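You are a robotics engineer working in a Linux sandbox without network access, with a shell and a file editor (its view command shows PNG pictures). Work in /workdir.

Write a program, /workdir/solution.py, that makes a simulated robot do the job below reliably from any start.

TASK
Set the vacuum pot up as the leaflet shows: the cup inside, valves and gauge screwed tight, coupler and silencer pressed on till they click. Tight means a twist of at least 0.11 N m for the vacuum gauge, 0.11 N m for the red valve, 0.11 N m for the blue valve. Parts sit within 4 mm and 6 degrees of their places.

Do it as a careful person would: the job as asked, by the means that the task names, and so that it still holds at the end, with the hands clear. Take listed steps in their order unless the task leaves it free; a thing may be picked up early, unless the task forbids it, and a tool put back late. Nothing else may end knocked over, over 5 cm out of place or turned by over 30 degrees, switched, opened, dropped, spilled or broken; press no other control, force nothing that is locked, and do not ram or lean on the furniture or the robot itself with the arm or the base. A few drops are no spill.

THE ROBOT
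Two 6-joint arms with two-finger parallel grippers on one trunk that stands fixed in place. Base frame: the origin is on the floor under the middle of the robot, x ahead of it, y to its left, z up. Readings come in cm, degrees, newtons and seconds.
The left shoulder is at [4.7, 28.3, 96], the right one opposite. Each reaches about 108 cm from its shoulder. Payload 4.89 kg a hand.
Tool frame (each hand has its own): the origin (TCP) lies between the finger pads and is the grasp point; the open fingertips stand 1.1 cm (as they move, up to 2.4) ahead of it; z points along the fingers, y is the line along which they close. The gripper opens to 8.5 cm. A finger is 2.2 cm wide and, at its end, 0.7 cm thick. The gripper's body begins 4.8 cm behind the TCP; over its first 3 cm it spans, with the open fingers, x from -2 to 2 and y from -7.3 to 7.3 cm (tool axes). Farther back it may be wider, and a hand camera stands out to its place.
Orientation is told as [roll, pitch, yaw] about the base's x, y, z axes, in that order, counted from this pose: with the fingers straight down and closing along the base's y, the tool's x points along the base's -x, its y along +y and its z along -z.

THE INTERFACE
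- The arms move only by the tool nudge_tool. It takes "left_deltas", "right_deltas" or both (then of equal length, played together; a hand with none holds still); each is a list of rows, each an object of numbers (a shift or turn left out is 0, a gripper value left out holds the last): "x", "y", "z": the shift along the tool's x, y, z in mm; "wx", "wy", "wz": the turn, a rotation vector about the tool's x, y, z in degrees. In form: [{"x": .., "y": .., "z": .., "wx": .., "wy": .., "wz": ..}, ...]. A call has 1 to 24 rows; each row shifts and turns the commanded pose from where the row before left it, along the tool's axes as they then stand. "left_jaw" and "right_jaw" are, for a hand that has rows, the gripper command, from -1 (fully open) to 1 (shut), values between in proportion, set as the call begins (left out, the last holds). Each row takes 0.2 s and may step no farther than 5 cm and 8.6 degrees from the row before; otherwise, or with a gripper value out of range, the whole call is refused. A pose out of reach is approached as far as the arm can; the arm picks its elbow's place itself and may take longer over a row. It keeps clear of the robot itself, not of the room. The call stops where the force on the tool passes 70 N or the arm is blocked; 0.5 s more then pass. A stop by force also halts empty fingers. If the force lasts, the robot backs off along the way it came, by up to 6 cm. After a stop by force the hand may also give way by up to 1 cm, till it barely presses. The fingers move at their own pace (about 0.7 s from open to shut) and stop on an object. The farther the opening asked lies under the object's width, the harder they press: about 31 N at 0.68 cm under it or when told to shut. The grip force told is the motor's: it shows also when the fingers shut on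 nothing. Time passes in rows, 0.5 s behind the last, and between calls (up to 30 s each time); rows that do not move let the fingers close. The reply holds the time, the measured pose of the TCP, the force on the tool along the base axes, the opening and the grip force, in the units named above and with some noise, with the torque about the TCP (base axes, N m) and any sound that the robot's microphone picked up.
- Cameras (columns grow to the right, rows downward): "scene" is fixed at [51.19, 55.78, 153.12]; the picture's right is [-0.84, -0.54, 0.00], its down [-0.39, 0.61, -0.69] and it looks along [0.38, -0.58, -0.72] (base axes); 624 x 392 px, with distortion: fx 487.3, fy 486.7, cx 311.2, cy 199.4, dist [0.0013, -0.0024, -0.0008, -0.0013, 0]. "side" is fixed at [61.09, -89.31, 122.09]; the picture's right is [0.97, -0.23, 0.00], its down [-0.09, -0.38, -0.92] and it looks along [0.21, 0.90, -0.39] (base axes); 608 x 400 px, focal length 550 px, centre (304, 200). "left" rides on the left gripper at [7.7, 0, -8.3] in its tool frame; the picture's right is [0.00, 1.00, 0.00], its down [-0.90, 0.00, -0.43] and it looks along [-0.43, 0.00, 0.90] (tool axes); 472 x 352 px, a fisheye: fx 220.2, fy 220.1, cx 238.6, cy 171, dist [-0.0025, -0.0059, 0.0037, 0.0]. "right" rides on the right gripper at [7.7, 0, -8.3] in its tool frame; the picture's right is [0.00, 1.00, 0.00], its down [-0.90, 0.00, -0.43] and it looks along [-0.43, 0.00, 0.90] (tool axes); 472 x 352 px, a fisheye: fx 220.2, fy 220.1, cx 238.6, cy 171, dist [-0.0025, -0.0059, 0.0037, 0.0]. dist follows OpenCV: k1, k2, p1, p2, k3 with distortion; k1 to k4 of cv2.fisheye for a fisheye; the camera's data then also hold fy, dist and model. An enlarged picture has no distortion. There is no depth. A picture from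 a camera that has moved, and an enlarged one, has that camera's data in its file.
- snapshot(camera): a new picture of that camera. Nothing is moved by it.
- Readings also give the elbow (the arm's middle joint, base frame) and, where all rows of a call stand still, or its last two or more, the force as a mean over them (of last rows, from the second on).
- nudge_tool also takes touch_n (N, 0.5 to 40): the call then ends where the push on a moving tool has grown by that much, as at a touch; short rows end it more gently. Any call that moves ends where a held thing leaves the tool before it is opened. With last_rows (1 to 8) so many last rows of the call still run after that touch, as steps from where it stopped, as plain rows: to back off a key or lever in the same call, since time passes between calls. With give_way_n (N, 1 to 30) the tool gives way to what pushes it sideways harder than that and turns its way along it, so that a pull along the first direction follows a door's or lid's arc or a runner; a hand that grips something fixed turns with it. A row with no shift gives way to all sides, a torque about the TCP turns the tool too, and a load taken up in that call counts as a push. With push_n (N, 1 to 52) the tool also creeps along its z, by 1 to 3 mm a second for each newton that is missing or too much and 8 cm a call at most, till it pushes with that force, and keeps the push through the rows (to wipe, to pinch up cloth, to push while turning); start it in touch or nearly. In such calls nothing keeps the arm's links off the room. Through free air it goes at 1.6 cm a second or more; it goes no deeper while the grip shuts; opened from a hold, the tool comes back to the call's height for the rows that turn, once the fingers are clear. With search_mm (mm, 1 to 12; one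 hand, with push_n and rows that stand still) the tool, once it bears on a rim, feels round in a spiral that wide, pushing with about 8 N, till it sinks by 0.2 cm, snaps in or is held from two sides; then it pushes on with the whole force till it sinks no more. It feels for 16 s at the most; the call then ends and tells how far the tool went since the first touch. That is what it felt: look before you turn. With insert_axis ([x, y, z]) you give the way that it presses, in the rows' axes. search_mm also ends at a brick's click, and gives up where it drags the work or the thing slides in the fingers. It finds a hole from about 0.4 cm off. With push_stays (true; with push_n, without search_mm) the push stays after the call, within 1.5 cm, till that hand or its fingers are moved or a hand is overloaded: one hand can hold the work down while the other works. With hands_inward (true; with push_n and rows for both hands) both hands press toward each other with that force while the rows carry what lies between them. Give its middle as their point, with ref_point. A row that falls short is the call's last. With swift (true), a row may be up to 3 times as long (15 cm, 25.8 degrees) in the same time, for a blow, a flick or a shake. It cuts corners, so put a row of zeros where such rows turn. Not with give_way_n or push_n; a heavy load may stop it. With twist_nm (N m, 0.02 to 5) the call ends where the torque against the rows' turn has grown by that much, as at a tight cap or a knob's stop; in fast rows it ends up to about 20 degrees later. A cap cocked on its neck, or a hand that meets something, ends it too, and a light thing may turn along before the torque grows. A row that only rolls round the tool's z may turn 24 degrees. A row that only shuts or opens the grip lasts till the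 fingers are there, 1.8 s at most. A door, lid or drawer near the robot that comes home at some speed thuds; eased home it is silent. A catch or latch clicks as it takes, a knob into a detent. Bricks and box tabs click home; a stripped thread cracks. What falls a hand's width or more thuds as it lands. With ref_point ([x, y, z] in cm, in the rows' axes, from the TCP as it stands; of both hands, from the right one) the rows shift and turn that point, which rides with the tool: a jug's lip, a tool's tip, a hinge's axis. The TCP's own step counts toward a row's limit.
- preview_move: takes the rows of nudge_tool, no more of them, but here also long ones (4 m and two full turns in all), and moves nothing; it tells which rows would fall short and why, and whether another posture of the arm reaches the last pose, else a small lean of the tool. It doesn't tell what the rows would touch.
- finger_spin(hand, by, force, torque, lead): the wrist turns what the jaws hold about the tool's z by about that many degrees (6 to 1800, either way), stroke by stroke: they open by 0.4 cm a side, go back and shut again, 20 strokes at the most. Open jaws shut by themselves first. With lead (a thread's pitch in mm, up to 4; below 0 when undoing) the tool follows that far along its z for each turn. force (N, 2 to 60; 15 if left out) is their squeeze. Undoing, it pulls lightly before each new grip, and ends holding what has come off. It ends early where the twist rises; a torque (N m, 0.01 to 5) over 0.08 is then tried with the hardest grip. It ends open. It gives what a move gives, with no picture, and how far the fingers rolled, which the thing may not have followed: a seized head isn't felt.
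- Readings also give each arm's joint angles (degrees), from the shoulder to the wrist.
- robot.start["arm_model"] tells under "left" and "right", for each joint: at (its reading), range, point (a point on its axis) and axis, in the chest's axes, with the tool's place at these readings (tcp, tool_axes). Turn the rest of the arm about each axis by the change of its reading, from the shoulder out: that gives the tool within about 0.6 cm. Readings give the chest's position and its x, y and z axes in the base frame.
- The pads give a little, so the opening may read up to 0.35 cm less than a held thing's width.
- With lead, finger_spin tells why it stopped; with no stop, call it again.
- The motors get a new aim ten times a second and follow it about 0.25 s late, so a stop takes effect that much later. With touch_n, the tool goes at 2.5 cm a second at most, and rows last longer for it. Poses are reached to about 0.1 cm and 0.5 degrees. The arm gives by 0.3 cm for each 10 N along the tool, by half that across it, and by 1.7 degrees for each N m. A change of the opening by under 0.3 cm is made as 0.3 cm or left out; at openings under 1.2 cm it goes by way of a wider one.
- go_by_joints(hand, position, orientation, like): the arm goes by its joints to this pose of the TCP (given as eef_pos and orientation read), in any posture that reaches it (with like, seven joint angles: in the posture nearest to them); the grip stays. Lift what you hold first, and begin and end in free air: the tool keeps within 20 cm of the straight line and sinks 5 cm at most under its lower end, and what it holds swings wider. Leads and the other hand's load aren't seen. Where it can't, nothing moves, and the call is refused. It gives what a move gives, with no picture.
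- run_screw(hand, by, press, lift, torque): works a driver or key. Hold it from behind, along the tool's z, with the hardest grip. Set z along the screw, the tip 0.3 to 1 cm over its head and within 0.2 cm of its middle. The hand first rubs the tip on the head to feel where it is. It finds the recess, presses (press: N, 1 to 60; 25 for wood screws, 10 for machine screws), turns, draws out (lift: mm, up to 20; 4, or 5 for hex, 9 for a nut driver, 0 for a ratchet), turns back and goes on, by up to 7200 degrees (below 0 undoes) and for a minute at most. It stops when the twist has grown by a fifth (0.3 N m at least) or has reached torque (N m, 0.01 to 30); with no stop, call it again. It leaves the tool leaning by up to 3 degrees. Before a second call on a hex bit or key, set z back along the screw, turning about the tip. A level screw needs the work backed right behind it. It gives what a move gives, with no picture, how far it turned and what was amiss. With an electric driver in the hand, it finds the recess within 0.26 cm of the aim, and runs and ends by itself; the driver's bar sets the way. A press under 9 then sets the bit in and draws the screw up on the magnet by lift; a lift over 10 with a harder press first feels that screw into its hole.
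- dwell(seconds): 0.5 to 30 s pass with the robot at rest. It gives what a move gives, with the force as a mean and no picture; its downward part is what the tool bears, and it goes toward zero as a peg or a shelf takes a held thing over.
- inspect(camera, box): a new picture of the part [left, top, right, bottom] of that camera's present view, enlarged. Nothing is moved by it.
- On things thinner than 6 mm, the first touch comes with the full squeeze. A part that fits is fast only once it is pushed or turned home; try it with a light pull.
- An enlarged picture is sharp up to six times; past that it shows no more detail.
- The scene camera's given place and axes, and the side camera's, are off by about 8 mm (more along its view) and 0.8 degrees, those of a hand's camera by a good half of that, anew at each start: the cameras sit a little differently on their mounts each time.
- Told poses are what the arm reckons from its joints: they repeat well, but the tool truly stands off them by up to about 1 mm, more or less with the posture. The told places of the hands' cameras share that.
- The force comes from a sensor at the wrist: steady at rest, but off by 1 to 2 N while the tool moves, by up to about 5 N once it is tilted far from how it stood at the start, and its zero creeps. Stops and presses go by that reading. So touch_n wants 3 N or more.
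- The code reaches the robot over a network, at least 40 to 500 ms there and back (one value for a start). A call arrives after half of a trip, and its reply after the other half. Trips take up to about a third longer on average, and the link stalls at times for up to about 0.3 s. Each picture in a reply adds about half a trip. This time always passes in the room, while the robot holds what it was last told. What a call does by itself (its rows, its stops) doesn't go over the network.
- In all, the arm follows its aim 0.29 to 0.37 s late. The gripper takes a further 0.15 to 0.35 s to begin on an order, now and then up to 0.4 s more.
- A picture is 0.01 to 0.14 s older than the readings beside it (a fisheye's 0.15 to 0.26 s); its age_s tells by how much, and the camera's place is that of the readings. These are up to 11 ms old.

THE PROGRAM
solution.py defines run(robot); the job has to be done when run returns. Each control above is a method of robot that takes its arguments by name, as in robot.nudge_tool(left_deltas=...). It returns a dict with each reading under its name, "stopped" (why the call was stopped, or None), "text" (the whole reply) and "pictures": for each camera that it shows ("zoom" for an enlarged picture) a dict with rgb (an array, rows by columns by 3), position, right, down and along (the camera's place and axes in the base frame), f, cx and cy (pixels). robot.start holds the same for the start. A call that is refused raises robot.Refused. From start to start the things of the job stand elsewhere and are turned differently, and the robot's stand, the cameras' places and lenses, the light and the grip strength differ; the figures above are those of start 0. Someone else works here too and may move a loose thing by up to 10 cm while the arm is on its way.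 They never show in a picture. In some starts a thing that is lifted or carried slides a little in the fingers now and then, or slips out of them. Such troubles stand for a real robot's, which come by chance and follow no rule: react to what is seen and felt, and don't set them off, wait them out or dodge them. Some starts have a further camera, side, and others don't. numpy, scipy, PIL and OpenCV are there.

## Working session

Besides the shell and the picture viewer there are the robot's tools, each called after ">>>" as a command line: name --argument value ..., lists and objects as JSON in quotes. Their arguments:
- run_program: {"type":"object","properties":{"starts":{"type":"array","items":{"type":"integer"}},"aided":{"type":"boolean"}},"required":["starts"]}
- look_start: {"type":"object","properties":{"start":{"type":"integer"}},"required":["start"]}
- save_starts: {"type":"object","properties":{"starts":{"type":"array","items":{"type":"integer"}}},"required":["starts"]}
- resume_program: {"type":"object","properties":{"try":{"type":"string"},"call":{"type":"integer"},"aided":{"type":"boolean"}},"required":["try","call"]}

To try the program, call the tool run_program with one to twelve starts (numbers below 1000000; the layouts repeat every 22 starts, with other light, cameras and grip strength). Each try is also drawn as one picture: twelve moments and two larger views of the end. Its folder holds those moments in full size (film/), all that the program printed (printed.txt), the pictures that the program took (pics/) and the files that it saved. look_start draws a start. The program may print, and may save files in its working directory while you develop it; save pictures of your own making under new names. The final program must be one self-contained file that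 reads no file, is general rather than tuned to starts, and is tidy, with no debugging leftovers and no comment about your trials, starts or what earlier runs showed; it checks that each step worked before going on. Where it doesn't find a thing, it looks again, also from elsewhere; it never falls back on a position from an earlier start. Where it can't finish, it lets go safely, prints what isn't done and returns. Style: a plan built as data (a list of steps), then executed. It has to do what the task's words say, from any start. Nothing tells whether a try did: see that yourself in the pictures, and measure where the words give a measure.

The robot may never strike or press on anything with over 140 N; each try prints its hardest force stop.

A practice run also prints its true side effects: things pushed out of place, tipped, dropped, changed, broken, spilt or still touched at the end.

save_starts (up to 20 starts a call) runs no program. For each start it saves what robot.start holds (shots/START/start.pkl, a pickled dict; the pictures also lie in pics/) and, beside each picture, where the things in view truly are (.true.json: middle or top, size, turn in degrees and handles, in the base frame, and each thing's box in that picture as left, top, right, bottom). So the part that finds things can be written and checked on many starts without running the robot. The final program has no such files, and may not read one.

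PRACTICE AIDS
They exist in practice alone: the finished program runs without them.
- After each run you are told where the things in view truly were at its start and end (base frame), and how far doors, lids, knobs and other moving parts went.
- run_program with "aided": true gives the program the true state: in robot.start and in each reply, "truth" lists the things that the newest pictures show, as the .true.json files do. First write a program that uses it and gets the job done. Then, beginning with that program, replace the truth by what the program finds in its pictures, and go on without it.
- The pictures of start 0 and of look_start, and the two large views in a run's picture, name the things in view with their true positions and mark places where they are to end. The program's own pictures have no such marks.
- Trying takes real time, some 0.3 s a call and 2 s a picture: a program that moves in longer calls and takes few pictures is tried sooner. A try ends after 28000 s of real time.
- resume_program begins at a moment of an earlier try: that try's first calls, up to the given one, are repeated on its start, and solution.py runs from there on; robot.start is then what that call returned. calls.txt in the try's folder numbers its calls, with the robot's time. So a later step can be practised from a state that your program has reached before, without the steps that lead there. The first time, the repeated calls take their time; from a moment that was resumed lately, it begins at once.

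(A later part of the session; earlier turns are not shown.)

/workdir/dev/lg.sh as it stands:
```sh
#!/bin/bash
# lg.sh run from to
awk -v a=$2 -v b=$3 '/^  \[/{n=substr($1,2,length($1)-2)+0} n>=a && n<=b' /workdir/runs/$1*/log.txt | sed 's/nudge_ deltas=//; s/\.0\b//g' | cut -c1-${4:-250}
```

```bash
cd /workdir && grep -n "finger\|push_n" runs/019_start*/log.txt | sed 's/nudge_ deltas=//; s/\.0\b//g; s/runs.019_//; s/.log.txt:[0-9]*://' | cut -c1-460 | tail -42
```

```text
start4  [749] 4267.1 L finger by=1440 force=15 torque=0.17 lead=1 [85.89, 13.58, 91.29] [0, 0.8, -37.1] F [1.2, -0.5, -1.4] M [0.07, 0.18, -0.05] w 1.39 0 | fingers rolled: 336 / strokes: 6 / stopped: it turns too hard, or the strokes slip, at about 0.16 N m
start4  [750] 4305.7 L finger by=1440 force=15 torque=0.17 lead=1 [85.89, 13.53, 91.34] [0.1, 0.1, -37.5] F [1.5, -0.3, -1.3] M [0.03, 0.21, -0.05] w 1.39 0 | fingers rolled: 155 / strokes: 5 / stopped: it turns too hard, or the strokes slip, at about 0.16 N m
start4  [751] 4356 L finger by=1440 force=15 torque=0.17 lead=1 [85.87, 13.56, 91.4] [0, 0.1, -33.3] F [1.4, -0.3, -1.4] M [0.04, 0.2, -0.05] w 1.39 0.2 | fingers rolled: 335 / strokes: 6 / stopped: the twist at the wrist rose to the torque asked for
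start4  [752] 4416.9 L finger by=1440 force=15 torque=0.17 lead=1 [85.91, 13.56, 91.4] [0, -0.4, -162.3] F [1.5, -0.5, -1.1] M [0.06, 0.23, -0.04] w 1.39 0.1 | fingers rolled: 850 / strokes: 6
start4  [786] 4531.3 L finger by=1440 force=15 torque=0.17 lead=1 [85.03, 21.35, 91.28] [-0.1, 0.4, -159.1] F [1.5, 0.9, 2.2] M [0.04, 0.28, -0.04] w 1.39 0.1 | fingers rolled: 880 / strokes: 6
start4  [787] 4621.2 L finger by=1440 force=15 torque=0.17 lead=1 [85.21, 21.28, 91.31] [0.1, -0.1, -106.7] F [1.5, -0.2, -1.1] M [0.02, 0.23, -0.03] w 1.39 0.1 | fingers rolled: 823 / strokes: 8 / stopped: it turns too hard, or the strokes slip, at about 0.16 N m
start4  [788] 4687.1 L finger by=1440 force=15 torque=0.17 lead=1 [85.18, 21.29, 91.29] [-0.1, -0.7, -33.2] F [1.5, -0.2, -1.2] M [0.02, 0.21, -0.03] w 1.39 0 | fingers rolled: 647 / strokes: 6
start4  [789] 4751.4 L finger by=1440 force=15 torque=0.17 lead=1 [85.17, 21.29, 91.28] [-0.2, -0.8, -32.3] F [1.8, -0.5, -1.2] M [0.07, 0.26, -0.03] w 1.39 0 | fingers rolled: 357 / strokes: 8
start4  [790] 4799.7 L finger by=1440 force=15 torque=0.17 lead=1 [85.11, 21.25, 91.3] [0.2, 0.2, -137.3] F [1.5, -0.5, -1.5] M [0.07, 0.22, -0.02] w 1.39 0.1 | fingers rolled: 261 / strokes: 6 / stopped: the twist at the wrist rose to the torque asked for
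start4  [791] 4849.6 L finger by=1440 force=15 torque=0.17 lead=1 [85.18, 21.25, 91.29] [0, -0.4, -12.1] F [1.8, -0.5, -1.2] M [0.05, 0.27, -0.02] w 1.39 0.1 | fingers rolled: 216 / strokes: 5 / stopped: it turns too hard, or the strokes slip, at about 0.16 N m
start4  [792] 4892.6 L finger by=1440 force=15 torque=0.17 lead=1 [85.15, 21.25, 91.29] [0.1, -0.1, -135.9] F [1.6, -0.6, -1.4] M [0.08, 0.23, -0.04] w 1.39 0.1 | fingers rolled: 280 / strokes: 5 / stopped: the twist at the wrist rose to the torque asked for
start4  [793] 4956.4 L finger by=1440 force=15 torque=0.17 lead=1 [85.19, 21.23, 91.27] [-0.1, -0.3, -33.7] F [1.2, -0.6, -1.3] M [0.09, 0.16, -0.03] w 1.39 0.1 | fingers rolled: 436 / strokes: 7
start4  [845] 5113.8 L finger by=1440 force=15 torque=0.17 lead=1 [85.75, 13.49, 91.26] [-0.4, 0.2, -163.9] F [0.9, 0.8, 0.8] M [0, 0.19, -0.03] w 1.39 0 | fingers rolled: 880 / strokes: 6
start4  [846] 5194.7 L finger by=1440 force=15 torque=0.17 lead=1 [85.73, 13.51, 91.32] [0.1, 0.7, -118] F [1.2, 0.2, -1.7] M [-0.03, 0.17, -0.03] w 1.39 0 | fingers rolled: 854 / strokes: 7
start4  [847] 5257.1 L finger by=1440 force=15 torque=0.17 lead=1 [85.57, 13.42, 91.28] [0.1, 0.9, -157.4] F [1.3, 0, -1.4] M [0, 0.2, -0.02] w 1.39 0 | fingers rolled: 760 / strokes: 5
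start4  [848] 5322.8 L finger by=1440 force=15 torque=0.17 lead=1 [85.62, 13.45, 91.28] [0.4, 0.1, -86.9] F [1.7, -0.1, -1.6] M [0.03, 0.25, -0.03] w 1.39 0 | fingers rolled: 468 / strokes: 7
start4  [849] 5383.9 L finger by=1440 force=15 torque=0.17 lead=1 [85.52, 13.42, 91.25] [0.4, 0.5, -166.4] F [1.6, 0.1, 0.4] M [0.04, 0.18, -0.04] w 1.39 0 | fingers rolled: 800 / strokes: 5
start4  [850] 5463.9 L finger by=1440 force=15 torque=0.17 lead=1 [85.44, 13.39, 91.29] [0.6, -0.2, -120.5] F [1.8, -0.2, -2] M [0.06, 0.26, -0.03] w 1.39 0.2 | fingers rolled: 854 / strokes: 7
start4  [851] 5523.8 L finger by=1440 force=15 torque=0.17 lead=1 [85.34, 13.33, 91.27] [0.3, -0.5, -159.8] F [1.4, 0.1, -1.9] M [0, 0.21, -0.02] w 1.39 0.1 | fingers rolled: 760 / strokes: 5
start4  [852] 5573 L finger by=1440 force=15 torque=0.17 lead=1 [85.38, 13.31, 91.27] [0, -0.7, -136.4] F [1.7, -0.2, -2.1] M [0.05, 0.25, -0.03] w 1.39 0.2 | fingers rolled: 320 / strokes: 5 / stopped: the twist at the wrist rose to the torque asked for
start4  [886] 5692.4 L finger by=1440 force=15 torque=0.17 lead=1 [85.27, 21, 91.28] [-0.2, -0.1, -158.4] F [1.6, -0.3, -1.5] M [0.06, 0.23, -0.01] w 1.39 0.1 | fingers rolled: 880 / strokes: 6
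start4  [887] 5753.3 L finger by=1440 force=15 torque=0.17 lead=1 [85.28, 21.08, 91.26] [0, 0.5, -18] F [1.4, -0.5, -1.7] M [0.09, 0.21, 0] w 1.39 0 | fingers rolled: 246 / strokes: 6 / stopped: the twist at the wrist rose to the torque asked for
start4  [888] 5792.4 L finger by=1440 force=15 torque=0.17 lead=1 [85.33, 21.06, 91.26] [-0.1, 0.8, -50] F [2.1, -0.2, -2.2] M [0.05, 0.31, -0.01] w 1.39 0.1 | fingers rolled: 201 / strokes: 5 / stopped: the twist at the wrist rose to the torque asked for
start4  [889] 5854.8 L finger by=1440 force=15 torque=0.17 lead=1 [85.34, 21.13, 91.31] [0.1, 0, -16.9] F [1, -0.2, -2.2] M [0.04, 0.16, 0] w 1.39 0.1 | fingers rolled: 294 / strokes: 8 / stopped: the twist at the wrist rose to the torque asked for
start4  [890] 5904.1 L finger by=1440 force=15 torque=0.17 lead=1 [85.36, 21.13, 91.3] [-0.1, -0.2, -17.4] F [1.5, -0.1, -2.3] M [0.02, 0.23, -0.01] w 1.39 0.2 | fingers rolled: 222 / strokes: 6 / stopped: the twist at the wrist rose to the torque asked for
start4  [891] 5953.4 L finger by=1440 force=15 torque=0.17 lead=1 [85.38, 21.09, 91.28] [-0.1, -0.4, -17.5] F [1.6, -0.3, -1.6] M [0.06, 0.25, -0.01] w 1.39 0.1 | fingers rolled: 222 / strokes: 6 / stopped: the twist at the wrist rose to the torque asked for
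start4  [892] 6016.7 L finger by=1440 force=15 torque=0.17 lead=1 [85.37, 21.1, 91.28] [-0.1, -0.8, -18] F [1.5, -0.2, -2] M [0.03, 0.22, -0.01] w 1.39 0 | fingers rolled: 420 / strokes: 7 / stopped: the twist at the wrist rose to the torque asked for
start4  [893] 6059.8 L finger by=1440 force=15 torque=0.17 lead=1 [85.38, 21.17, 91.31] [0.1, -0.9, -77.3] F [1.3, -0.4, -1.9] M [0.05, 0.21, -0.01] w 1.39 0.1 | fingers rolled: 201 / strokes: 5 / stopped: the twist at the wrist rose to the torque asked for
start4  [945] 6244.8 L finger by=1440 force=15 torque=0.17 lead=1 [85.46, 13.29, 91.27] [-0.1, -0.6, -99.3] F [1.5, -0.3, -3.1] M [0.06, 0.24, 0.02] w 1.39 0 | fingers rolled: 613 / strokes: 11 / stopped: the twist at the wrist rose to the torque asked for
start4  [946] 6307.4 L finger by=1440 force=15 torque=0.17 lead=1 [85.25, 13.27, 91.29] [0.4, -0.3, -157.9] F [1.2, -0.3, -3] M [0.06, 0.2, 0.03] w 1.39 0.1 | fingers rolled: 780 / strokes: 5
start4  [947] 6382.1 L finger by=1440 force=15 torque=0.17 lead=1 [85.24, 13.26, 91.29] [-0.2, -0.1, -6.8] F [1.5, -0.2, -3.1] M [0.02, 0.23, 0.02] w 1.39 0 | fingers rolled: 545 / strokes: 7 / stopped: it turns too hard, or the strokes slip, at about 0.14 N m
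start4  [948] 6463.1 L finger by=1440 force=15 torque=0.17 lead=1 [85.24, 13.24, 91.28] [-0.1, -0.8, -122.8] F [1.4, -0.6, -2.8] M [0.08, 0.21, 0.02] w 1.39 0 | fingers rolled: 654 / strokes: 10
start4  [949] 6531.9 L finger by=1440 force=15 torque=0.17 lead=1 [85.3, 13.21, 91.26] [-0.4, -0.3, -162.4] F [1.3, 0, -3.4] M [0, 0.2, 0.04] w 1.39 0 | fingers rolled: 761 / strokes: 6
start4  [950] 6578.8 L finger by=1440 force=15 torque=0.17 lead=1 [85.23, 13.16, 91.27] [-0.1, 0.6, -11.9] F [1.4, -0.2, -3.3] M [0.04, 0.22, 0.04] w 1.39 0.1 | fingers rolled: 190 / strokes: 5 / stopped: the twist at the wrist rose to the torque asked for
start4  [951] 6616.8 L finger by=1440 force=15 torque=0.17 lead=1 [85.18, 13.16, 91.29] [0, 0.7, -16] F [1.4, 0, -3.3] M [0.01, 0.22, 0.02] w 1.39 0.1 | fingers rolled: 160 / strokes: 5 / stopped: it turns too hard, or the strokes slip, at about 0.16 N m
start4  [952] 6656 L finger by=1440 force=15 torque=0.17 lead=1 [85.15, 13.18, 91.3] [0, 1, -47.9] F [1.3, 0.1, -2.9] M [0, 0.18, 0.03] w 1.39 0 | fingers rolled: 186 / strokes: 5 / stopped: it turns too hard, or the strokes slip, at about 0.16 N m
start5  [254] 557.2 L nudge_ left=3 push_n=8 search_mm=4 [81.74, 37.35, 87.89] [0.5, -73.9, 11.1] F [0.5, 0.5, 0.7] M [-0.03, 0.17, 0.03] w 2.81 37.6 | the left tool went since the first touch: [0.17, -0.04, -0.62] / stopped in row 3 (left hand): it sank and bears again, or is held from two sides; the commanded pose is now the measured one
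start5  [269] 648.2 L finger by=1440 force=15 torque=0.17 lead=1 [83.72, 37.47, 90.85] [0, -0.5, -148.7] F [0, 0.1, 0] M [-0.06, 0.04, 0.02] w 3.21 0.1 | fingers rolled: 1060 / strokes: 7
start5  [270] 669.4 L finger by=1440 force=15 torque=0.17 lead=1 [83.7, 37.52, 90.85] [0, 0, 17.9] F [0, 0.3, 0.2] M [-0.09, 0.04, 0.01] w 3.21 0.1 | fingers rolled: 8 / strokes: 2 / stopped: the twist at the wrist rose to the torque asked for
start5  [271] 681.7 L finger by=1440 force=15 torque=0.17 lead=1 [83.62, 37.65, 90.87] [0.4, -0.1, 18.9] F [-0.1, 0.5, 0.4] M [-0.1, 0.03, 0.02] w 3.08 0.1 | fingers rolled: 0 / strokes: 2 / stopped: the twist at the wrist rose to the torque asked for
start5  [359] 919.5 L finger by=1440 force=15 torque=0.17 lead=1 [91.23, 36.42, 90.91] [0.1, -0.4, -90.2] F [-0.3, 0.3, 1] M [-0.08, 0, 0.01] w 2.92 0 | fingers rolled: 1004 / strokes: 8 / stopped: the twist at the wrist rose to the torque asked for
start5  [360] 931.6 L finger by=1440 force=15 torque=0.17 lead=1 [91.23, 36.43, 90.92] [0.2, -0.5, -93.2] F [0.1, -0.1, 0.6] M [-0.01, 0.07, 0.01] w 2.92 0 | fingers rolled: 1 / strokes: 2 / stopped: the twist at the wrist rose to the torque asked for
```

```bash
cd /workdir && grep -n "finger\|push_n" runs/019_start0/log.txt runs/019_start1/log.txt | sed 's/nudge_ deltas=//; s/\.0\b//g; s/runs.019_//; s/.log.txt:[0-9]*://' | cut -c1-330 | tail -32; echo; n=$(grep -m1 "finger" runs/019_start4/log.txt | sed 's/ *\[\([0-9]*\)\].*/\1/'); dev/lg.sh 019_start4 $((n-5)) $((n+4)) 300; grep -h -m3 finger runs/019_start4/log.txt | cut -c1-50
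```

```text
start0  [564] 1516.4 R nudge_ right=3 push_n=34 [82.56, -16.76, 94.72] [0, -0.6, 3.1] F [-5.3, -1.7, 32.4] M [-0.04, 0.18, -0.01] w 0 20.5 | 
start0  [623] 1640 R nudge_ right=3 push_n=14 [89.75, -20.14, 95.82] [0.1, -0.4, -0.2] F [-1.3, -0.1, 13.5] M [-0.05, -0.04, 0.01] w 0 20.7 | 
start0  [624] 1641.5 R nudge_ right=3 push_n=24 [89.72, -20.13, 95.72] [0.2, -0.6, -0.2] F [-1, 0.5, 22.4] M [-0.07, 0.05, 0] w 0 21.3 | heard: snap
start0  [625] 1643 R nudge_ right=3 push_n=34 [89.72, -20.11, 95.72] [0.2, -0.8, -0.2] F [-2.5, -0.8, 33.9] M [-0.05, 0.19, 0.01] w 0 21.2 | 
start0  [653] 1687.8 R nudge_ right=3 push_n=14 [82.68, -16.83, 94.74] [0.2, 0.1, 3.6] F [-1.9, -0.1, 13.3] M [-0.07, 0.04, 0.03] w 0 21 | 
start0  [680] 1729.5 R nudge_ right=3 push_n=14 [89.7, -20.19, 95.73] [-0.1, -0.4, -0.4] F [-0.2, -0.2, 14.6] M [-0.04, 0.06, 0.02] w 0 21 | 
start0  [707] 1772.1 R nudge_ right=3 push_n=14 [82.59, -16.76, 94.73] [0, -0.2, 3.3] F [-2.6, -0.2, 13.3] M [-0.11, 0.01, -0.01] w 0 21.2 | 
start0  [734] 1815 R nudge_ right=3 push_n=14 [89.76, -20.2, 95.74] [-0.1, -0.2, -0.1] F [-0.8, -0.3, 14.2] M [-0.03, 0.04, 0.01] w 0 21.2 | 
start0  [761] 1856.8 R nudge_ right=3 push_n=14 [82.53, -16.84, 94.75] [0.1, -0.2, 3.1] F [-2.3, -0.8, 14.5] M [-0.01, 0.09, 0.01] w 0 21 | 
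start0  [788] 1899.1 R nudge_ right=3 push_n=14 [89.73, -20.18, 95.72] [0.2, -0.2, -0.6] F [-1.6, -0.8, 13.3] M [0.01, 0.04, 0.01] w 0 21.4 | 
start1TROUBLE the fingers did not get hold of the red valve @ tighten<run<run<<module><_run_code<_run_module_as_main
start1PRINT Trouble with the red valve tight on the red stud: the fingers did not get hold of the red valve. (call 240, cpu 138)
start1  [325] 738.6 L finger by=1440 force=15 torque=0.17 lead=1 [83.01, 29.04, 90.92] [0.1, 0, -154.5] F [0, 0, 0.2] M [-0.02, 0.03, -0.03] w 2.92 0.1 | fingers rolled: 1060 / strokes: 7
start1  [326] 760 L finger by=1440 force=15 torque=0.17 lead=1 [83.01, 29.09, 90.93] [-0.5, 0.2, 17.1] F [-0.3, 0.1, 0.2] M [-0.02, 0, -0.04] w 2.92 0 | fingers rolled: 0 / strokes: 2 / stopped: the twist at the wrist rose to the torque asked for
start1  [327] 772.6 L finger by=1440 force=15 torque=0.17 lead=1 [83.02, 29.11, 90.93] [-0.4, 0.2, 13.7] F [-0.3, -0.1, 0] M [-0.02, 0, -0.01] w 2.92 0.1 | fingers rolled: 0 / strokes: 2 / stopped: the twist at the wrist rose to the torque asked for
start1  [357] 856.8 L nudge_ left=3 push_n=8 search_mm=4 [89.98, 29.06, 90.17] [0.3, -35.3, -0.5] F [-0.6, -0.7, 0.5] M [0.11, -0.04, 0] w 4.96 39.5 | the left tool went since the first touch: [-0.04, 0.09, -0.6] / stopped in row 3 (left hand): it sank and bears again, or is held from two sides; the commanded pose is now the mea
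start1  [372] 950.8 L finger by=1440 force=15 torque=0.17 lead=1 [90.74, 29.05, 90.42] [-0.3, -0.7, -153] F [0.2, 0.5, 0.2] M [-0.1, 0.09, -0.05] w 7.34 0 | fingers rolled: 1060 / strokes: 7
start1  [373] 974.2 L finger by=1440 force=15 torque=0.17 lead=1 [90.74, 29.04, 90.51] [0.3, 0.4, 14.8] F [0.2, -0.1, 0] M [0, 0.05, -0.05] w 7.34 0 | fingers rolled: 0 / strokes: 2 / stopped: the twist at the wrist rose to the torque asked for
start1  [374] 987.9 L finger by=1440 force=15 torque=0.17 lead=1 [90.74, 29.04, 90.55] [0.3, 0.4, 13.2] F [0.2, 0, -0.2] M [-0.04, 0.06, -0.04] w 7.34 0 | fingers rolled: 0 / strokes: 2 / stopped: the twist at the wrist rose to the torque asked for
start1  [405] 1073.5 L nudge_ left=3 push_n=8 search_mm=4 [85.05, 37.06, 88.97] [-0.1, -46.8, -18.5] F [0.6, -4.9, 6.9] M [0.13, -0.1, -0.09] w 2.79 39.7 | the left tool went since the first touch: [-0.26, 0.24, -0.05]
start1  [420] 1163.8 L finger by=1440 force=15 torque=0.17 lead=1 [86.59, 36.36, 90.93] [0.4, 0.2, -150.6] F [0, 0.4, 0.5] M [-0.08, 0.04, -0.04] w 2.92 0.1 | fingers rolled: 881 / strokes: 7
start1  [421] 1198.7 L finger by=1440 force=15 torque=0.17 lead=1 [86.41, 36.37, 90.94] [-0.5, -0.1, 5.8] F [-0.1, 0.6, -0.3] M [-0.1, 0.02, -0.07] w 2.92 0 | fingers rolled: 200 / strokes: 4 / stopped: the twist at the wrist rose to the torque asked for
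start1  [422] 1211.5 L finger by=1440 force=15 torque=0.17 lead=1 [86.43, 36.38, 90.97] [-0.9, -0.3, 2.7] F [-0.1, 0.3, 0.1] M [-0.05, 0.03, -0.04] w 2.92 0.1 | fingers rolled: 0 / strokes: 2 / stopped: the twist at the wrist rose to the torque asked for
start1  [453] 1292.9 L nudge_ left=3 push_n=8 search_mm=4 [84.5, 36.24, 90.2] [9.2, -88.1, -8.4] F [-1.3, -0.5, -1.5] M [0.09, -0.25, 0.09] w 1.8 39.8 | the left tool went since the first touch: [-0.23, -0.07, -1.12] / stopped in row 3 (left hand): it sank and bears again, or is held from two sides; the commanded pose is now the
start1  [467] 1319.6 L nudge_ left=3 push_n=14 [86.75, 36.21, 94.78] [0.1, -0.2, 10.9] F [-0.4, 1.1, 12.4] M [-0.14, 0.13, -0.05] w 0 30.1 | 
start1  [468] 1321 L nudge_ left=3 push_n=24 [86.74, 36.23, 94.68] [0.1, -0.3, 10.8] F [-3.2, 0.5, 21.5] M [-0.02, 0.13, -0.06] w 0 30.2 | heard: snap
start1  [469] 1322.4 L nudge_ left=3 push_n=34 [86.74, 36.23, 94.67] [0.1, -0.5, 10.9] F [-5.7, 0.9, 33.5] M [-0.07, 0.22, -0.05] w 0 29.8 | 
start1  [515] 1384.3 L nudge_ left=3 push_n=14 [86.66, 36.15, 94.68] [0, -0.1, 10.9] F [-2.1, 0.4, 12.9] M [-0.01, 0.01, -0.05] w 0 30.3 | 
start1  [560] 1447.4 L nudge_ left=3 push_n=14 [86.61, 36.19, 94.69] [0.1, 0, 11] F [-1.8, 0.5, 13.4] M [-0.04, 0.07, -0.05] w 0 29.5 | 
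start1  [605] 1510.7 L nudge_ left=3 push_n=14 [86.63, 36.15, 94.67] [0.1, -0.2, 11.1] F [-2.3, 0.7, 14.3] M [-0.06, 0.07, -0.04] w 0 29.3 | 
start1  [650] 1572.8 L nudge_ left=3 push_n=14 [86.6, 36.18, 94.67] [0.2, -0.1, 10.9] F [-2, 1, 14.3] M [-0.05, 0.06, -0.07] w 0 30.1 | 
start1  [695] 1636.2 L nudge_ left=3 push_n=14 [86.67, 36.17, 94.69] [0.1, -0.5, 11.2] F [-3.4, 0.9, 12.9] M [-0.1, 0.02, -0.03] w 0 30 | 
bash: TROUBLE the lid slipped out of the fingers @ check_load<move<travel<insert<<genexpr><seat: arithmetic syntax error: invalid arithmetic operator (error token is "@ check_load<move<travel<insert<<genexpr><seat")
```

```bash
cd /workdir && n=$(grep -m1 "L finger" runs/019_start4/log.txt | sed 's/ *\[\([0-9]*\)\].*/\1/'); dev/lg.sh 019_start4 $((n-20)) $((n+3)) 300; echo; n=$(grep -m1 "push_n=14" runs/019_start0/log.txt | sed 's/ *\[\([0-9]*\)\].*/\1/'); dev/lg.sh 019_start0 $((n-24)) $((n+4)) 300
```

```text
  [375] 737.3 R nudge_ right=3 [86.47, 12.46, 90.41] [-2.8, -74.3, 76.9] F [0.1, -0.4, 0.7] M [-0.19, 0.11, 0.03] w 2.81 44.5 | 
INHAND 0.08 before blue valve [87.23 14.66 90.15] t0 ERR [0.13 0.26 0.15] dt-1 | after blue valve [87.24 14.69 90.2 ] t1 ERR [0.14 0.29 0.2 ] dt-0 v376
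  [377] 739.5 R nudge_ right=4 [86.37, 12.3, 89.23] [-2.2, -73.4, 76.3] F [0.1, -0.7, 1.1] M [-0.23, 0.1, 0.06] w 2.81 45.3 | 
  [378] 741.4 R nudge_ right=9 touch_n=4 [86.39, 12.28, 88.61] [-1.1, -73.8, 75.2] F [0.2, -0.4, 2] M [-0.18, 0.07, 0.03] w 2.81 44.7 | stopped in row 6 (right hand): the force on the tool changed by as much as was asked; the commanded pose now lies on the row's line, as far along as the tool got
  [379] 748.8 R nudge_ right=3 push_n=8 search_mm=4 [86.59, 12.52, 87.97] [1.2, -74.3, 73.2] F [-0.2, -0.4, 2.3] M [-0.23, 0.08, 0.04] w 2.81 45.3 | the right tool went since the first touch: [0.24, 0.22, -0.62] / stopped in row 3 (right hand): it sank and bears again, or is held from two sides; the
  [380] 750.2 R nudge_ right=1 jaw=0.05 [86.59, 12.52, 87.97] [1.2, -74.3, 73.3] F [0.1, -0.5, 2] M [-0.25, 0.11, 0.04] w 4.09 0.1 | 
  [381] 751.9 R nudge_ right=5 [85.63, 8.84, 89.03] [1.2, -74.4, 73.3] F [0.3, -0.6, 1.3] M [-0.15, 0.11, 0.08] w 4.09 0.1 | 
  [382] 754.5 R nudge_ right=9 [84.44, 9.32, 96.55] [0.1, -27.3, 59.8] F [0.2, -0.3, 1] M [-0.02, 0.06, 0.02] w 4.09 0 | 
  [383] 756.3 R nudge_ right=1 jaw=-1 [84.45, 9.32, 96.54] [0.1, -27.3, 59.8] F [0.1, -0.5, 0.9] M [0.01, 0.05, 0.02] w 8.53 0.1 | 
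  [386] 759 R nudge_ right=9 [81.6, 13.59, 96.56] [0.2, -27.7, 9.5] F [0.6, -0.5, 0.9] M [0.04, 0.16, 0.05] w 8.53 0.1 | 
EXAMINE lid [83.83 16.9  84.83] t0 ERR [ 0.03 -0.    0.13] dt0 0.63+0.88 moved 0.18 v384 v387
EXAMINE blue valve [87.21 14.44 87.77] t0 ERR [ 0.01 -0.06  0.17] dt0 0.52+0.51 moved 0.31 v385 v388
  [389] 768 R nudge_ right=19 [48.04, -52.49, 105.19] [-0.2, -0.2, 0] F [-0.3, -0.4, 0.3] M [0.05, -0.01, 0.01] w 8.53 0.1 | 
  [390] 769.7 L nudge_ left=1 jaw=0.2 [48, 52.47, 104.91] [0, 0, -0.2] F [0.8, 0.3, -0.5] M [-0.04, 0.14, -0.01] w 3.39 0.1 | 
  [391] 773.5 L nudge_ left=15 [87.47, 14.23, 94.53] [-0.2, 0.1, -3.6] F [0.6, 0.6, -0.1] M [-0.08, 0.11, -0.01] w 3.39 0.1 | 
  [392] 774.9 L nudge_ left=3 [87.41, 14.33, 93.53] [0.1, -0.4, -4.1] F [0.6, 0.4, 0.1] M [-0.04, 0.11, 0] w 3.39 0.1 | 
  [393] 777 L nudge_ left=7 touch_n=5 [87.52, 14.32, 91.28] [0.2, 0.4, -3.6] F [1, 0.5, 0] M [-0.07, 0.16, 0] w 3.39 0.1 | 
  [394] 778.5 L nudge_ left=1 jaw=0.55 [87.52, 14.32, 91.28] [0.2, 0.4, -3.6] F [1.1, 0.6, 0.3] M [-0.04, 0.17, 0] w 2.15 15.8 | 
  [395] 844.2 L finger by=1440 force=15 torque=0.17 lead=1 [87.26, 14.29, 91.49] [-0.6, 0.2, -172.9] F [1, -0.1, 0] M [0.01, 0.15, -0.01] w 3.19 0.1 | fingers rolled: 701 / strokes: 6
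  [396] 906.6 L finger by=1440 force=15 torque=0.17 lead=1 [87.34, 14.36, 91.31] [-0.5, 0.2, -162.7] F [1.1, 0.5, 0] M [-0.06, 0.18, 0] w 1.39 0.1 | fingers rolled: 490 / strokes: 6 / stopped: it turns too hard, or the strokes slip, at about 0.16 N m
  [397] 954.1 L finger by=1440 force=15 torque=0.17 lead=1 [87.29, 14.35, 91.32] [0.2, 0.3, -13.6] F [1.1, 0.4, -0.1] M [-0.05, 0.18, -0.01] w 1.39 0 | fingers rolled: 190 / strokes: 5 / stopped: the twist at the wrist rose to the torque asked for
  [398] 993.5 L finger by=1440 force=15 torque=0.17 lead=1 [87.31, 14.36, 91.28] [0, 0, -19.1] F [0.8, 0.7, -0.1] M [-0.09, 0.14, 0] w 1.39 0.1 | fingers rolled: 160 / strokes: 5 / stopped: it turns too hard, or the strokes slip, at about 0.16 N m

  [538] 1462.2 R nudge_ right=3 [77.98, -31.91, 79.44] [0.1, 13.1, -155.1] F [-0.6, 0.3, 1] M [-0.05, -0.04, 0] w 3 0 | 
  [539] 1464.7 R nudge_ right=8 touch_n=5 [78.44, -31.63, 77.09] [0.1, 13, -154.6] F [-0.7, -0.2, 0.5] M [0, -0.06, 0.01] w 3 0.1 | 
  [540] 1466.4 R nudge_ right=1 jaw=1 [78.44, -31.63, 77.07] [0.1, 13, -154.6] F [-0.8, -0.2, 1] M [0.01, -0.05, 0.01] w 1.76 31.1 | 
  [541] 1467.7 R nudge_ right=2 [78.44, -31.63, 77.07] [0.1, 13, -154.6] F [-0.3, -0.3, 1] M [0.02, 0, 0.02] w 1.76 31.4 | 
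  [542] 1469.6 R nudge_ right=5 [78.4, -31.67, 79.5] [0.1, 13, -154.6] F [-0.1, 0, 0] M [-0.02, 0.04, 0] w 1.76 30.9 | 
  [543] 1475.4 R nudge_ right=24 [79.97, -20.53, 96.29] [53.6, -47.9, -59.4] F [-0.5, -1.4, 0.6] M [0.13, 0.05, 0.24] w 1.76 30.8 | 
  [544] 1478.1 R nudge_ right=9 [80.48, -16.8, 93.26] [-1.8, -84.9, 1.6] F [0.2, -1.8, 0.1] M [0.1, 0.02, 0.34] w 1.76 29.9 | 
CONFIRM blue valve [ 82.69 -16.61  87.43] t0 ERR [ 0.09 -0.01  0.13] dt0 v545
INHAND 0.10 before silencer [ 82.65 -16.81  93.62] t0 ERR [ 0.05 -0.01  0.02] dt-1 | after silencer [ 82.62 -16.84  93.67] t1 ERR [ 0.02 -0.04  0.07] dt0 v546
  [547] 1482.2 R nudge_ right=4 [80.36, -16.87, 92.03] [9.7, -86, -9.3] F [0.2, -2.3, 0.1] M [0.1, 0.01, 0.4] w 1.76 30.4 | 
  [548] 1485.5 R nudge_ right=12 touch_n=4 [80.31, -16.78, 90.31] [11.1, -86.3, -11.2] F [0, -2, 0.8] M [0.09, -0.03, 0.37] w 1.76 31.3 | stopped in row 12 (right hand): the force on the tool changed by as much as was asked; the commanded pose now lies on the row's line, as far along as the tool got
  [549] 1487 R nudge_ right=1 jaw=0.31 [80.31, -16.78, 90.31] [6.1, -85.9, -6.3] F [0, -2.7, 0.4] M [0.1, 0.03, 0.47] w 2.96 0.1 | 
  [550] 1488.9 R nudge_ right=5 [76.36, -16.72, 90.59] [6.1, -85.9, -6.3] F [0.3, -2.1, -0.3] M [0.1, -0.09, 0.36] w 2.96 0 | 
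  [551] 1492.5 R nudge_ right=12 [78.72, -15.57, 100.7] [0.3, -14.2, -19.8] F [-1.2, -0.6, 0.1] M [0.07, -0.16, 0.01] w 2.96 0.1 | 
  [552] 1494.4 R nudge_ right=1 jaw=-1 [78.72, -15.57, 100.71] [0.3, -14.2, -19.8] F [-1.2, -0.4, 0.2] M [0.05, -0.16, 0.01] w 8.5 0.1 | 
  [555] 1498.5 R nudge_ right=12 [80.18, -20.09, 100.76] [-0.3, -14.4, 55.2] F [-0.4, 0.5, 0.7] M [-0.12, 0.01, 0.01] w 8.5 0.1 | 
EXAMINE blue valve [ 82.69 -16.62  87.4 ] t1 ERR [ 0.09 -0.02  0.1 ] dt1 0.34+0.64 moved 0.03 v553 v556
EXAMINE silencer [ 82.53 -16.82  90.89] t1 ERR [ 0.03 -0.02  0.19] dt1 0.67+0.66 moved 0.22 v554 v557
  [558] 1505.2 R nudge_ right=1 jaw=1 [80.18, -20.08, 100.76] [-0.3, -14.4, 55.2] F [-0.6, 0.3, 0.5] M [-0.08, -0.04, 0] w 0 25.1 | 
  [559] 1508 R nudge_ right=9 [82.53, -16.78, 97.08] [0.1, 0, 3.6] F [-0.5, -0.4, 0.1] M [0.03, -0.06, 0.01] w 0 25.1 | 
  [560] 1509.6 R nudge_ right=3 [82.58, -16.87, 95.86] [0.1, 0, 3.1] F [-0.1, -0.1, 0.6] M [-0.01, -0.01, 0] w 0 25.4 | 
  [561] 1511.8 R nudge_ right=7 touch_n=3 [82.49, -16.77, 94.86] [0.1, 0, 3.1] F [-0.2, -0.5, 1.2] M [0.05, -0.01, 0.01] w 0 20.9 | stopped in row 7 (right hand): the force on the tool changed by as much as was asked; the commanded pose now lies on the row's line, as far along as the tool got
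  [562] 1513.3 R nudge_ right=3 push_n=14 [82.58, -16.76, 94.82] [0, -0.3, 3.1] F [-1.4, -0.4, 13] M [-0.03, 0.03, 0.01] w 0 21.2 | 
  [563] 1514.9 R nudge_ right=3 push_n=24 [82.56, -16.76, 94.73] [0, -0.4, 3.1] F [-3.9, -1.3, 22.3] M [-0.01, 0.11, -0.02] w 0 20.9 | heard: snap
  [564] 1516.4 R nudge_ right=3 push_n=34 [82.56, -16.76, 94.72] [0, -0.6, 3.1] F [-5.3, -1.7, 32.4] M [-0.04, 0.18, -0.01] w 0 20.5 | 
  [565] 1518.3 R nudge_ right=5 [82.54, -16.8, 95.38] [0.2, 0.1, 3.1] F [-0.5, -0.3, -0.1] M [0.04, -0.04, -0.01] w 0 24.4 | 
TROUBLE the right arm fell short: out of reach @ move<press<run<run<<module><_run_code
PRINT Trouble with the silencer clicked onto the blue valve: the right arm fell short: out of reach. (call 565, cpu 293)
  [566] 1520.2 R nudge_ right=5 [82.56, -16.76, 99.32] [0.2, 0.1, 3.1] F [-0.3, 0.2, -0.2] M [-0.04, 0, -0.01] w 0 25 | 
```

```bash
cd /workdir && for r in runs/019_start* runs/020_start*; do echo $r $(ls -l --time-style=full-iso $r | awk 'NR>1{print substr($7,1,8)}' | sort | sed -n '1p;$p') $(grep -c '' $r/calls.txt) $(tail -1 $r/calls.txt | cut -c1-60); done; ls -l --time-style=full-iso runs/019_start0 | awk '{print substr($7,1,8), $9}' | grep -E "v0(0|5)[0-9]|v[1-7]0[0-4]" | head -40; ls runs/019_start0 | grep -v pkl
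```

```text
runs/019_start0 00:00:00 09:50:14 791 791 1906.2 s nudge_tool
runs/019_start1 00:00:00 09:44:38 698 698 1642.7 s nudge_tool
runs/019_start4 00:00:00 12:29:57 962 962 6675.4 s nudge_tool
runs/019_start5 00:00:00 09:30:18 454 454 1099.9 s nudge_tool
runs/020_start0 00:00:00 12:41:41 442 442 116.0 s preview_move
runs/020_start1 00:00:00 12:40:46 442 442 53.8 s preview_move
runs/020_start2 00:00:00 12:41:24 442 442 91.6 s preview_move
09:03:29 v003.pkl
09:03:32 v005.pkl
09:03:35 v007.pkl
09:03:37 v008.pkl
09:06:36 v051.pkl
09:06:52 v054.pkl
09:09:07 v100.pkl
09:09:11 v102.pkl
09:13:47 v201.pkl
09:14:05 v204.pkl
09:20:43 v304.pkl
09:30:10 v404.pkl
09:35:07 v500.pkl
09:44:59 v700.pkl
09:45:00 v701.pkl
calls.txt
film
film.png
log.txt
pics
printed.txt
solution.py
```

```bash
cd /workdir && for r in runs/006_start*; do echo $r $(ls -l --time-style=full-iso $r | grep pkl | awk '{print substr($7,1,8)}' | sort | sed -n '1p;$p') $(grep -c '' $r/calls.txt); done; ls runs/019_start0/pics | wc -l; ls runs/019_start0/pics | head -8; du -sh runs; df -h /workdir | tail -1; cat runs/019_start0/printed.txt | tail -5
```

```text
runs/006_start0 07:16:26 07:17:37 44
runs/006_start1 07:15:48 07:16:57 44
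runs/006_start2 07:17:10 07:18:12 44
runs/006_start3 07:16:25 07:17:34 44
runs/006_start4 07:15:49 07:16:55 44
runs/006_start5 07:16:27 07:17:37 44
runs/006_start6 07:15:47 07:17:01 44
runs/006_start7 07:15:49 07:17:08 44
runs/006_start8 07:16:25 07:17:33 44
runs/006_start9 07:17:10 07:18:13 44
614
000_left.json
000_left.png
000_right.json
000_right.png
000_scene.json
000_scene.png
000_side.json
000_side.png
1.3G	runs
/dev/vda        252G  2.8G   79G   4% /
[762] Trouble with the silencer clicked onto the blue valve: the right arm fell short: out of reach.
[789] Trouble with the coupler clicked onto the red valve: the right arm fell short: out of reach.
[791] NOT DONE: the silencer clicked onto the blue valve.
[791] NOT DONE: the coupler clicked onto the red valve.
[791] END cpu 343
```

```bash
cd /workdir && cat dev/t8.py dev/t9.py; cd dev; export OMP_NUM_THREADS=1; python3 t8.py '019*' 2>&1 | cut -c1-220 | head -50; grep -B2 -A6 "slipped out" ../runs/019_start4/log.txt | head -14 | sed 's/nudge_ deltas=//; s/\.0\b//g' | cut -c1-300
```

```text
from off import *
rng=np.random.default_rng(0)
for d in states(sys.argv[1],'inhand'):
    name=d['name']; v=d['V'][0]; g=d['guess']; t=d['truth'][NAMES[name]]; c=np.array(t['centre'])
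    e0=boxmid(name,g)-c
    if np.linalg.norm(e0)>.25 or abs(between(g.axis,UP)-t['tilt'])>3.5: continue
    tool=v.tool; ray=unit(g(SHAPES[name].middle)-v.camera.p); y=tool.R[:,1]; ray=unit(ray-y*(ray@y)); u=np.cross(ray,y)
    out=[]
    for k in range(3):
        s=0*UP if k==0 else unit(-UP+(k-1)*2*tool.axis)*rng.uniform(.4,.8); s-=y*(s@y)
        f=Fit(SHAPES[name],g.shifted(-s),[v],d['scene'].solids(name),(.4,.04,.4,1,3,1),tool.R,hues=0).sighting()
        e=boxmid(name,f.pose)-boxmid(name,g)
        out.append('r%5.2f u%5.2f t%2.0f o%.2f'%(e@ray,e@u,between(f.pose.axis,g.axis),f.outline))
    print(d['id'][4:].ljust(11),name[:6].ljust(6),'true r%5.2f u%5.2f |'%(-e0@ray,-e0@u),' | '.join(out),flush=True)
from off import *
import collections
R=collections.defaultdict(list)
for d in states(sys.argv[1],'examine'):
    name=d['name']; t=d['truth'][NAMES[name]]; c=np.array(t['centre']); sc=d['scene']
    if np.linalg.norm(boxmid(name,d['guess'])-c)>.8 or abs(t['tilt']-90)%90 not in (0,8,68,22): continue
    row=[]
    for z in (.08,.02):
        RESTING=(.5,.5,z,.7,.7,8)
        s=sc.resting(name,d['guess'],d['V']); e=boxmid(name,s.pose)-c
        row+=[e[0],e[1],e[2],np.hypot(*e[:2])]
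    R[name+('*' if name in sc.mounted else '')].append(row+[s.colour,s.outline])
for k,v in sorted(R.items()): v=np.array(v); print(k.ljust(11),len(v),v.mean(0).round(2),'max',v[:,[3,7]].max(0).round(2),'min',v[:,-2:].min(0).round(2),v[:,-2:].sum(1).min().round(2))
start0:63   cup    true r 0.02 u-0.16 | r-0.04 u-0.04 t 0 o0.72 | r-0.04 u-0.04 t 0 o0.71 | r-0.04 u-0.04 t 0 o0.72
start0:93   gasket true r 0.07 u-0.00 | r 0.06 u-0.16 t 0 o0.94 | r 0.06 u-0.16 t 0 o0.94 | r 0.06 u-0.16 t 0 o0.94
start0:122  lid    true r 0.02 u-0.09 | r 0.07 u-0.02 t 0 o0.82 | r 0.05 u-0.02 t 0 o0.82 | r 0.05 u-0.02 t 0 o0.82
start0:128  lid    true r-0.04 u-0.05 | r 0.01 u-0.02 t 0 o0.85 | r-0.01 u-0.01 t 0 o0.84 | r-0.01 u-0.01 t 0 o0.85
start0:211  red va true r 0.11 u-0.09 | r-0.19 u 0.10 t 1 o0.75 | r-0.22 u 0.10 t 1 o0.75 | r-0.27 u 0.09 t 1 o0.72
start0:256  blue v true r 0.08 u-0.07 | r 0.40 u-0.07 t 0 o0.85 | r 0.43 u-0.07 t 0 o0.86 | r 0.38 u-0.07 t 0 o0.86
start0:305  gauge  true r 0.08 u-0.18 | r-0.03 u-0.02 t 0 o0.78 | r-0.04 u-0.02 t 0 o0.80 | r-0.04 u-0.02 t 0 o0.80
start0:353  red va true r 0.10 u 0.06 | r 0.25 u 0.09 t 0 o0.77 | r 0.12 u 0.11 t 0 o0.82 | r 0.19 u 0.07 t 2 o0.79
start0:448  couple true r 0.04 u-0.08 | r-0.18 u-0.10 t 2 o0.87 | r-0.20 u-0.10 t 2 o0.88 | r-0.20 u-0.10 t 2 o0.88
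start0:495  couple true r 0.12 u-0.06 | r 0.15 u 0.01 t 2 o0.96 | r 0.16 u 0.01 t 2 o0.96 | r 0.15 u 0.01 t 2 o0.96
start0:546  silenc true r-0.05 u 0.01 | r 0.02 u 0.06 t 1 o0.93 | r 0.02 u 0.06 t 1 o0.93 | r 0.01 u 0.06 t 1 o0.93
start0:607  couple true r 0.10 u-0.09 | r 0.18 u-0.00 t 2 o0.96 | r 0.17 u-0.00 t 2 o0.96 | r 0.14 u-0.00 t 2 o0.95
start1:65   cup    true r 0.13 u-0.21 | r 0.01 u-0.06 t 0 o0.75 | r 0.01 u-0.06 t 0 o0.75 | r 0.01 u-0.06 t 0 o0.75
start1:95   gasket true r-0.00 u-0.02 | r-0.03 u-0.06 t 0 o0.95 | r-0.05 u-0.04 t 0 o0.95 | r-0.05 u-0.04 t 0 o0.96
start1:124  lid    true r 0.08 u-0.17 | r 0.04 u-0.06 t 1 o0.81 | r 0.02 u-0.05 t 1 o0.82 | r 0.02 u-0.05 t 1 o0.82
start1:130  lid    true r 0.04 u-0.08 | r 0.00 u-0.01 t 1 o0.81 | r-0.04 u-0.01 t 1 o0.81 | r-0.03 u-0.01 t 1 o0.82
start1:179  blue v true r 0.11 u-0.05 | r 0.05 u 0.06 t 1 o0.77 | r 0.02 u 0.06 t 0 o0.77 | r 0.01 u 0.06 t 0 o0.78
start1:223  red va true r 0.05 u 0.01 | r 0.04 u 0.08 t 0 o0.84 | r 0.04 u 0.08 t 0 o0.84 | r 0.02 u 0.08 t 0 o0.85
start1:295  blue v true r 0.15 u-0.04 | r-0.10 u 0.04 t 2 o0.80 | r-0.17 u 0.04 t 2 o0.82 | r-0.18 u 0.04 t 3 o0.81
start1:354  gauge  true r 0.11 u-0.09 | r-0.17 u 0.05 t 0 o0.83 | r-0.18 u 0.05 t 0 o0.82 | r-0.19 u 0.05 t 0 o0.82
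start1:402  blue v true r 0.06 u 0.08 | r 0.25 u 0.02 t 1 o0.80 | r 0.25 u 0.02 t 1 o0.80 | r 0.23 u 0.03 t 1 o0.81
start1:450  silenc true r-0.06 u-0.01 | r-0.21 u 0.08 t 2 o0.93 | r-0.19 u 0.07 t 2 o0.94 | r-0.22 u 0.08 t 2 o0.95
start4:63   cup    true r 0.04 u-0.15 | r 0.01 u-0.05 t 0 o0.77 | r 0.01 u-0.05 t 0 o0.77 | r 0.01 u-0.05 t 0 o0.76
start4:93   gasket true r 0.00 u-0.07 | r-0.08 u-0.14 t 0 o0.87 | r-0.10 u-0.12 t 0 o0.88 | r-0.10 u-0.12 t 0 o0.87
start4:122  lid    true r 0.06 u-0.05 | r 0.09 u-0.02 t 0 o0.83 | r 0.08 u-0.02 t 0 o0.85 | r 0.07 u-0.02 t 0 o0.85
start4:128  lid    true r-0.02 u-0.07 | r 0.04 u-0.02 t 0 o0.87 | r 0.03 u-0.01 t 0 o0.86 | r 0.03 u-0.02 t 0 o0.86
start4:134  lid    true r-0.08 u 0.00 | r 0.00 u 0.01 t 0 o0.86 | r-0.01 u 0.02 t 0 o0.85 | r-0.01 u 0.02 t 0 o0.86
start4:261  lid    true r-0.06 u 0.00 | r 0.02 u-0.00 t 0 o0.84 | r 0.01 u 0.00 t 0 o0.86 | r 0.01 u 0.00 t 0 o0.87
start4:267  lid    true r-0.02 u 0.01 | r 0.00 u 0.03 t 0 o0.86 | r-0.01 u 0.03 t 0 o0.84 | r-0.01 u 0.03 t 0 o0.83
start4:273  lid    true r-0.05 u-0.04 | r-0.01 u 0.00 t 0 o0.83 | r-0.03 u 0.01 t 0 o0.82 | r-0.03 u 0.01 t 0 o0.82
start4:278  lid    true r-0.08 u-0.03 | r 0.02 u-0.02 t 0 o0.87 | r 0.01 u-0.02 t 0 o0.87 | r 0.01 u-0.02 t 0 o0.87
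start4:324  lid    true r 0.01 u-0.01 | r 0.02 u 0.01 t 0 o0.84 | r-0.00 u 0.01 t 0 o0.83 | r-0.01 u 0.01 t 0 o0.82
start4:374  blue v true r 0.17 u-0.03 | r 0.32 u 0.00 t 0 o0.79 | r 0.33 u 0.00 t 0 o0.79 | r 0.31 u 0.00 t 0 o0.77
start4:450  red va true r 0.19 u-0.01 | r 0.26 u 0.05 t 3 o0.77 | r 0.25 u 0.05 t 2 o0.78 | r 0.20 u 0.04 t 2 o0.76
start4:452  red va true r-0.20 u-0.04 | r-0.13 u 0.03 t 1 o0.74 | r 0.04 u-0.00 t 0 o0.79 | r-0.14 u 0.04 t 1 o0.77
start5:95   cup    true r-0.16 u 0.06 | r-0.23 u 0.13 t 0 o0.81 | r-0.24 u 0.13 t 0 o0.81 | r-0.24 u 0.13 t 0 o0.81
start5:125  gasket true r 0.01 u 0.05 | r-0.01 u-0.00 t 0 o0.88 | r-0.03 u 0.02 t 0 o0.88 | r-0.03 u 0.03 t 0 o0.88
start5:154  lid    true r-0.05 u-0.05 | r-0.08 u 0.03 t 0 o0.72 | r-0.10 u 0.03 t 0 o0.72 | r-0.11 u 0.03 t 0 o0.72
start5:204  red va true r 0.03 u 0.02 | r 0.01 u 0.01 t 0 o0.80 | r 0.02 u 0.01 t 0 o0.79 | r-0.15 u-0.03 t 2 o0.73
start5:249  blue v true r 0.11 u 0.06 | r 0.18 u 0.09 t 0 o0.88 | r 0.20 u 0.09 t 0 o0.89 | r 0.16 u 0.10 t 0 o0.86
start5:251  blue v true r-0.17 u-0.02 | r-0.15 u-0.01 t 1 o0.89 | r-0.13 u-0.01 t 1 o0.88 | r-0.18 u-0.00 t 1 o0.88
start5:299  gauge  true r 0.09 u-0.13 | r-0.07 u-0.07 t 0 o0.89 | r-0.08 u-0.07 t 0 o0.89 | r-0.07 u-0.07 t 0 o0.89
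  [180] 351.6 R nudge_ right=5 [85.83, -33.41, 80.83] [-0.1, -11.9, -14.8] F [0.3, 0.3, -3.8] M [-0.05, 0.08, -0.02] w 2.35 44.9 | 
  [181] 353.3 R nudge_ right=17 [85.83, -33.06, 92.7] [-0.1, -12.1, -14.3] F [-0.1, -0.3, 0.2] M [0.03, -0.01, -0.01] w 0 36.6 | stopped in row 5 (right hand): the held thing left the tool; the commanded pose is now the measured one
TROUBLE the lid slipped out of the fingers @ check_load<move<travel<insert<<genexpr><seat
PRINT Trouble with the lid in the gasket: the lid slipped out of the fingers. (call 181, cpu 91)
  [182] 355.9 R nudge_ right=9 [69, -14.03, 104.03] [0.2, 0, 0.1] F [0.1, -0.3, 0.5] M [0.05, 0.03, -0.01] w 0 35.8 | 
  [183] 357.9 R nudge_ right=1 jaw=-1 [69.01, -14.04, 104.02] [0.2, 0, 0.1] F [0, 0, 0] M [0, 0, 0] w 8.53 0.1 | 
  [186] 360 R nudge_ right=6 [69.01, -27.95, 104.02] [-0.2, 0.1, 0.1] F [-0.4, 0.3, 0.7] M [-0.05, -0.04, 0.01] w 8.53 0.1 | 
  [189] 362.2 R nudge_ right=6 [68.92, -41.99, 103.93] [-0.1, 0.1, -0.4] F [-0.1, 0.4, 0.1] M [-0.08, 0.02, 0.01] w 8.53 0 | 
  [192] 364.8 R nudge_ right=8 [48.05, -52.55, 104.92] [0, -0.2, 0.1] F [-0.4, 0.3, 0.3] M [-0.05, -0.04, -0.02] w 8.53 0 | 
  [193] 368.6 L nudge_ left=15 [68.98, 0.02, 103.96] [0.2, 0, -0.1] F [0.7, 0.9, 0.1] M [-0.12, 0.11, 0] w 8.53 0.1 | 
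--
  [217] 415.6 R nudge_ right=2 [85.65, -33.25, 78.44] [0, -12.1, -14.7] F [-1.2, 0.4, 1.4] M [0.03, 0.15, 0] w 2.35 44.7 | 
  [218] 417.2 R nudge_ right=5 [85.69, -33.2, 80.93] [-0.1, -12.1, -14.7] F [0, -0.2, 0.4] M [0.01, -0.01, 0.01] w 0 36.2 | stopped in row 5 (right hand): the held thing left the tool; the commanded pose is now the measured one
TROUBLE the lid slipped out of the fingers @ check_load<move<pick<seat<run<run
```

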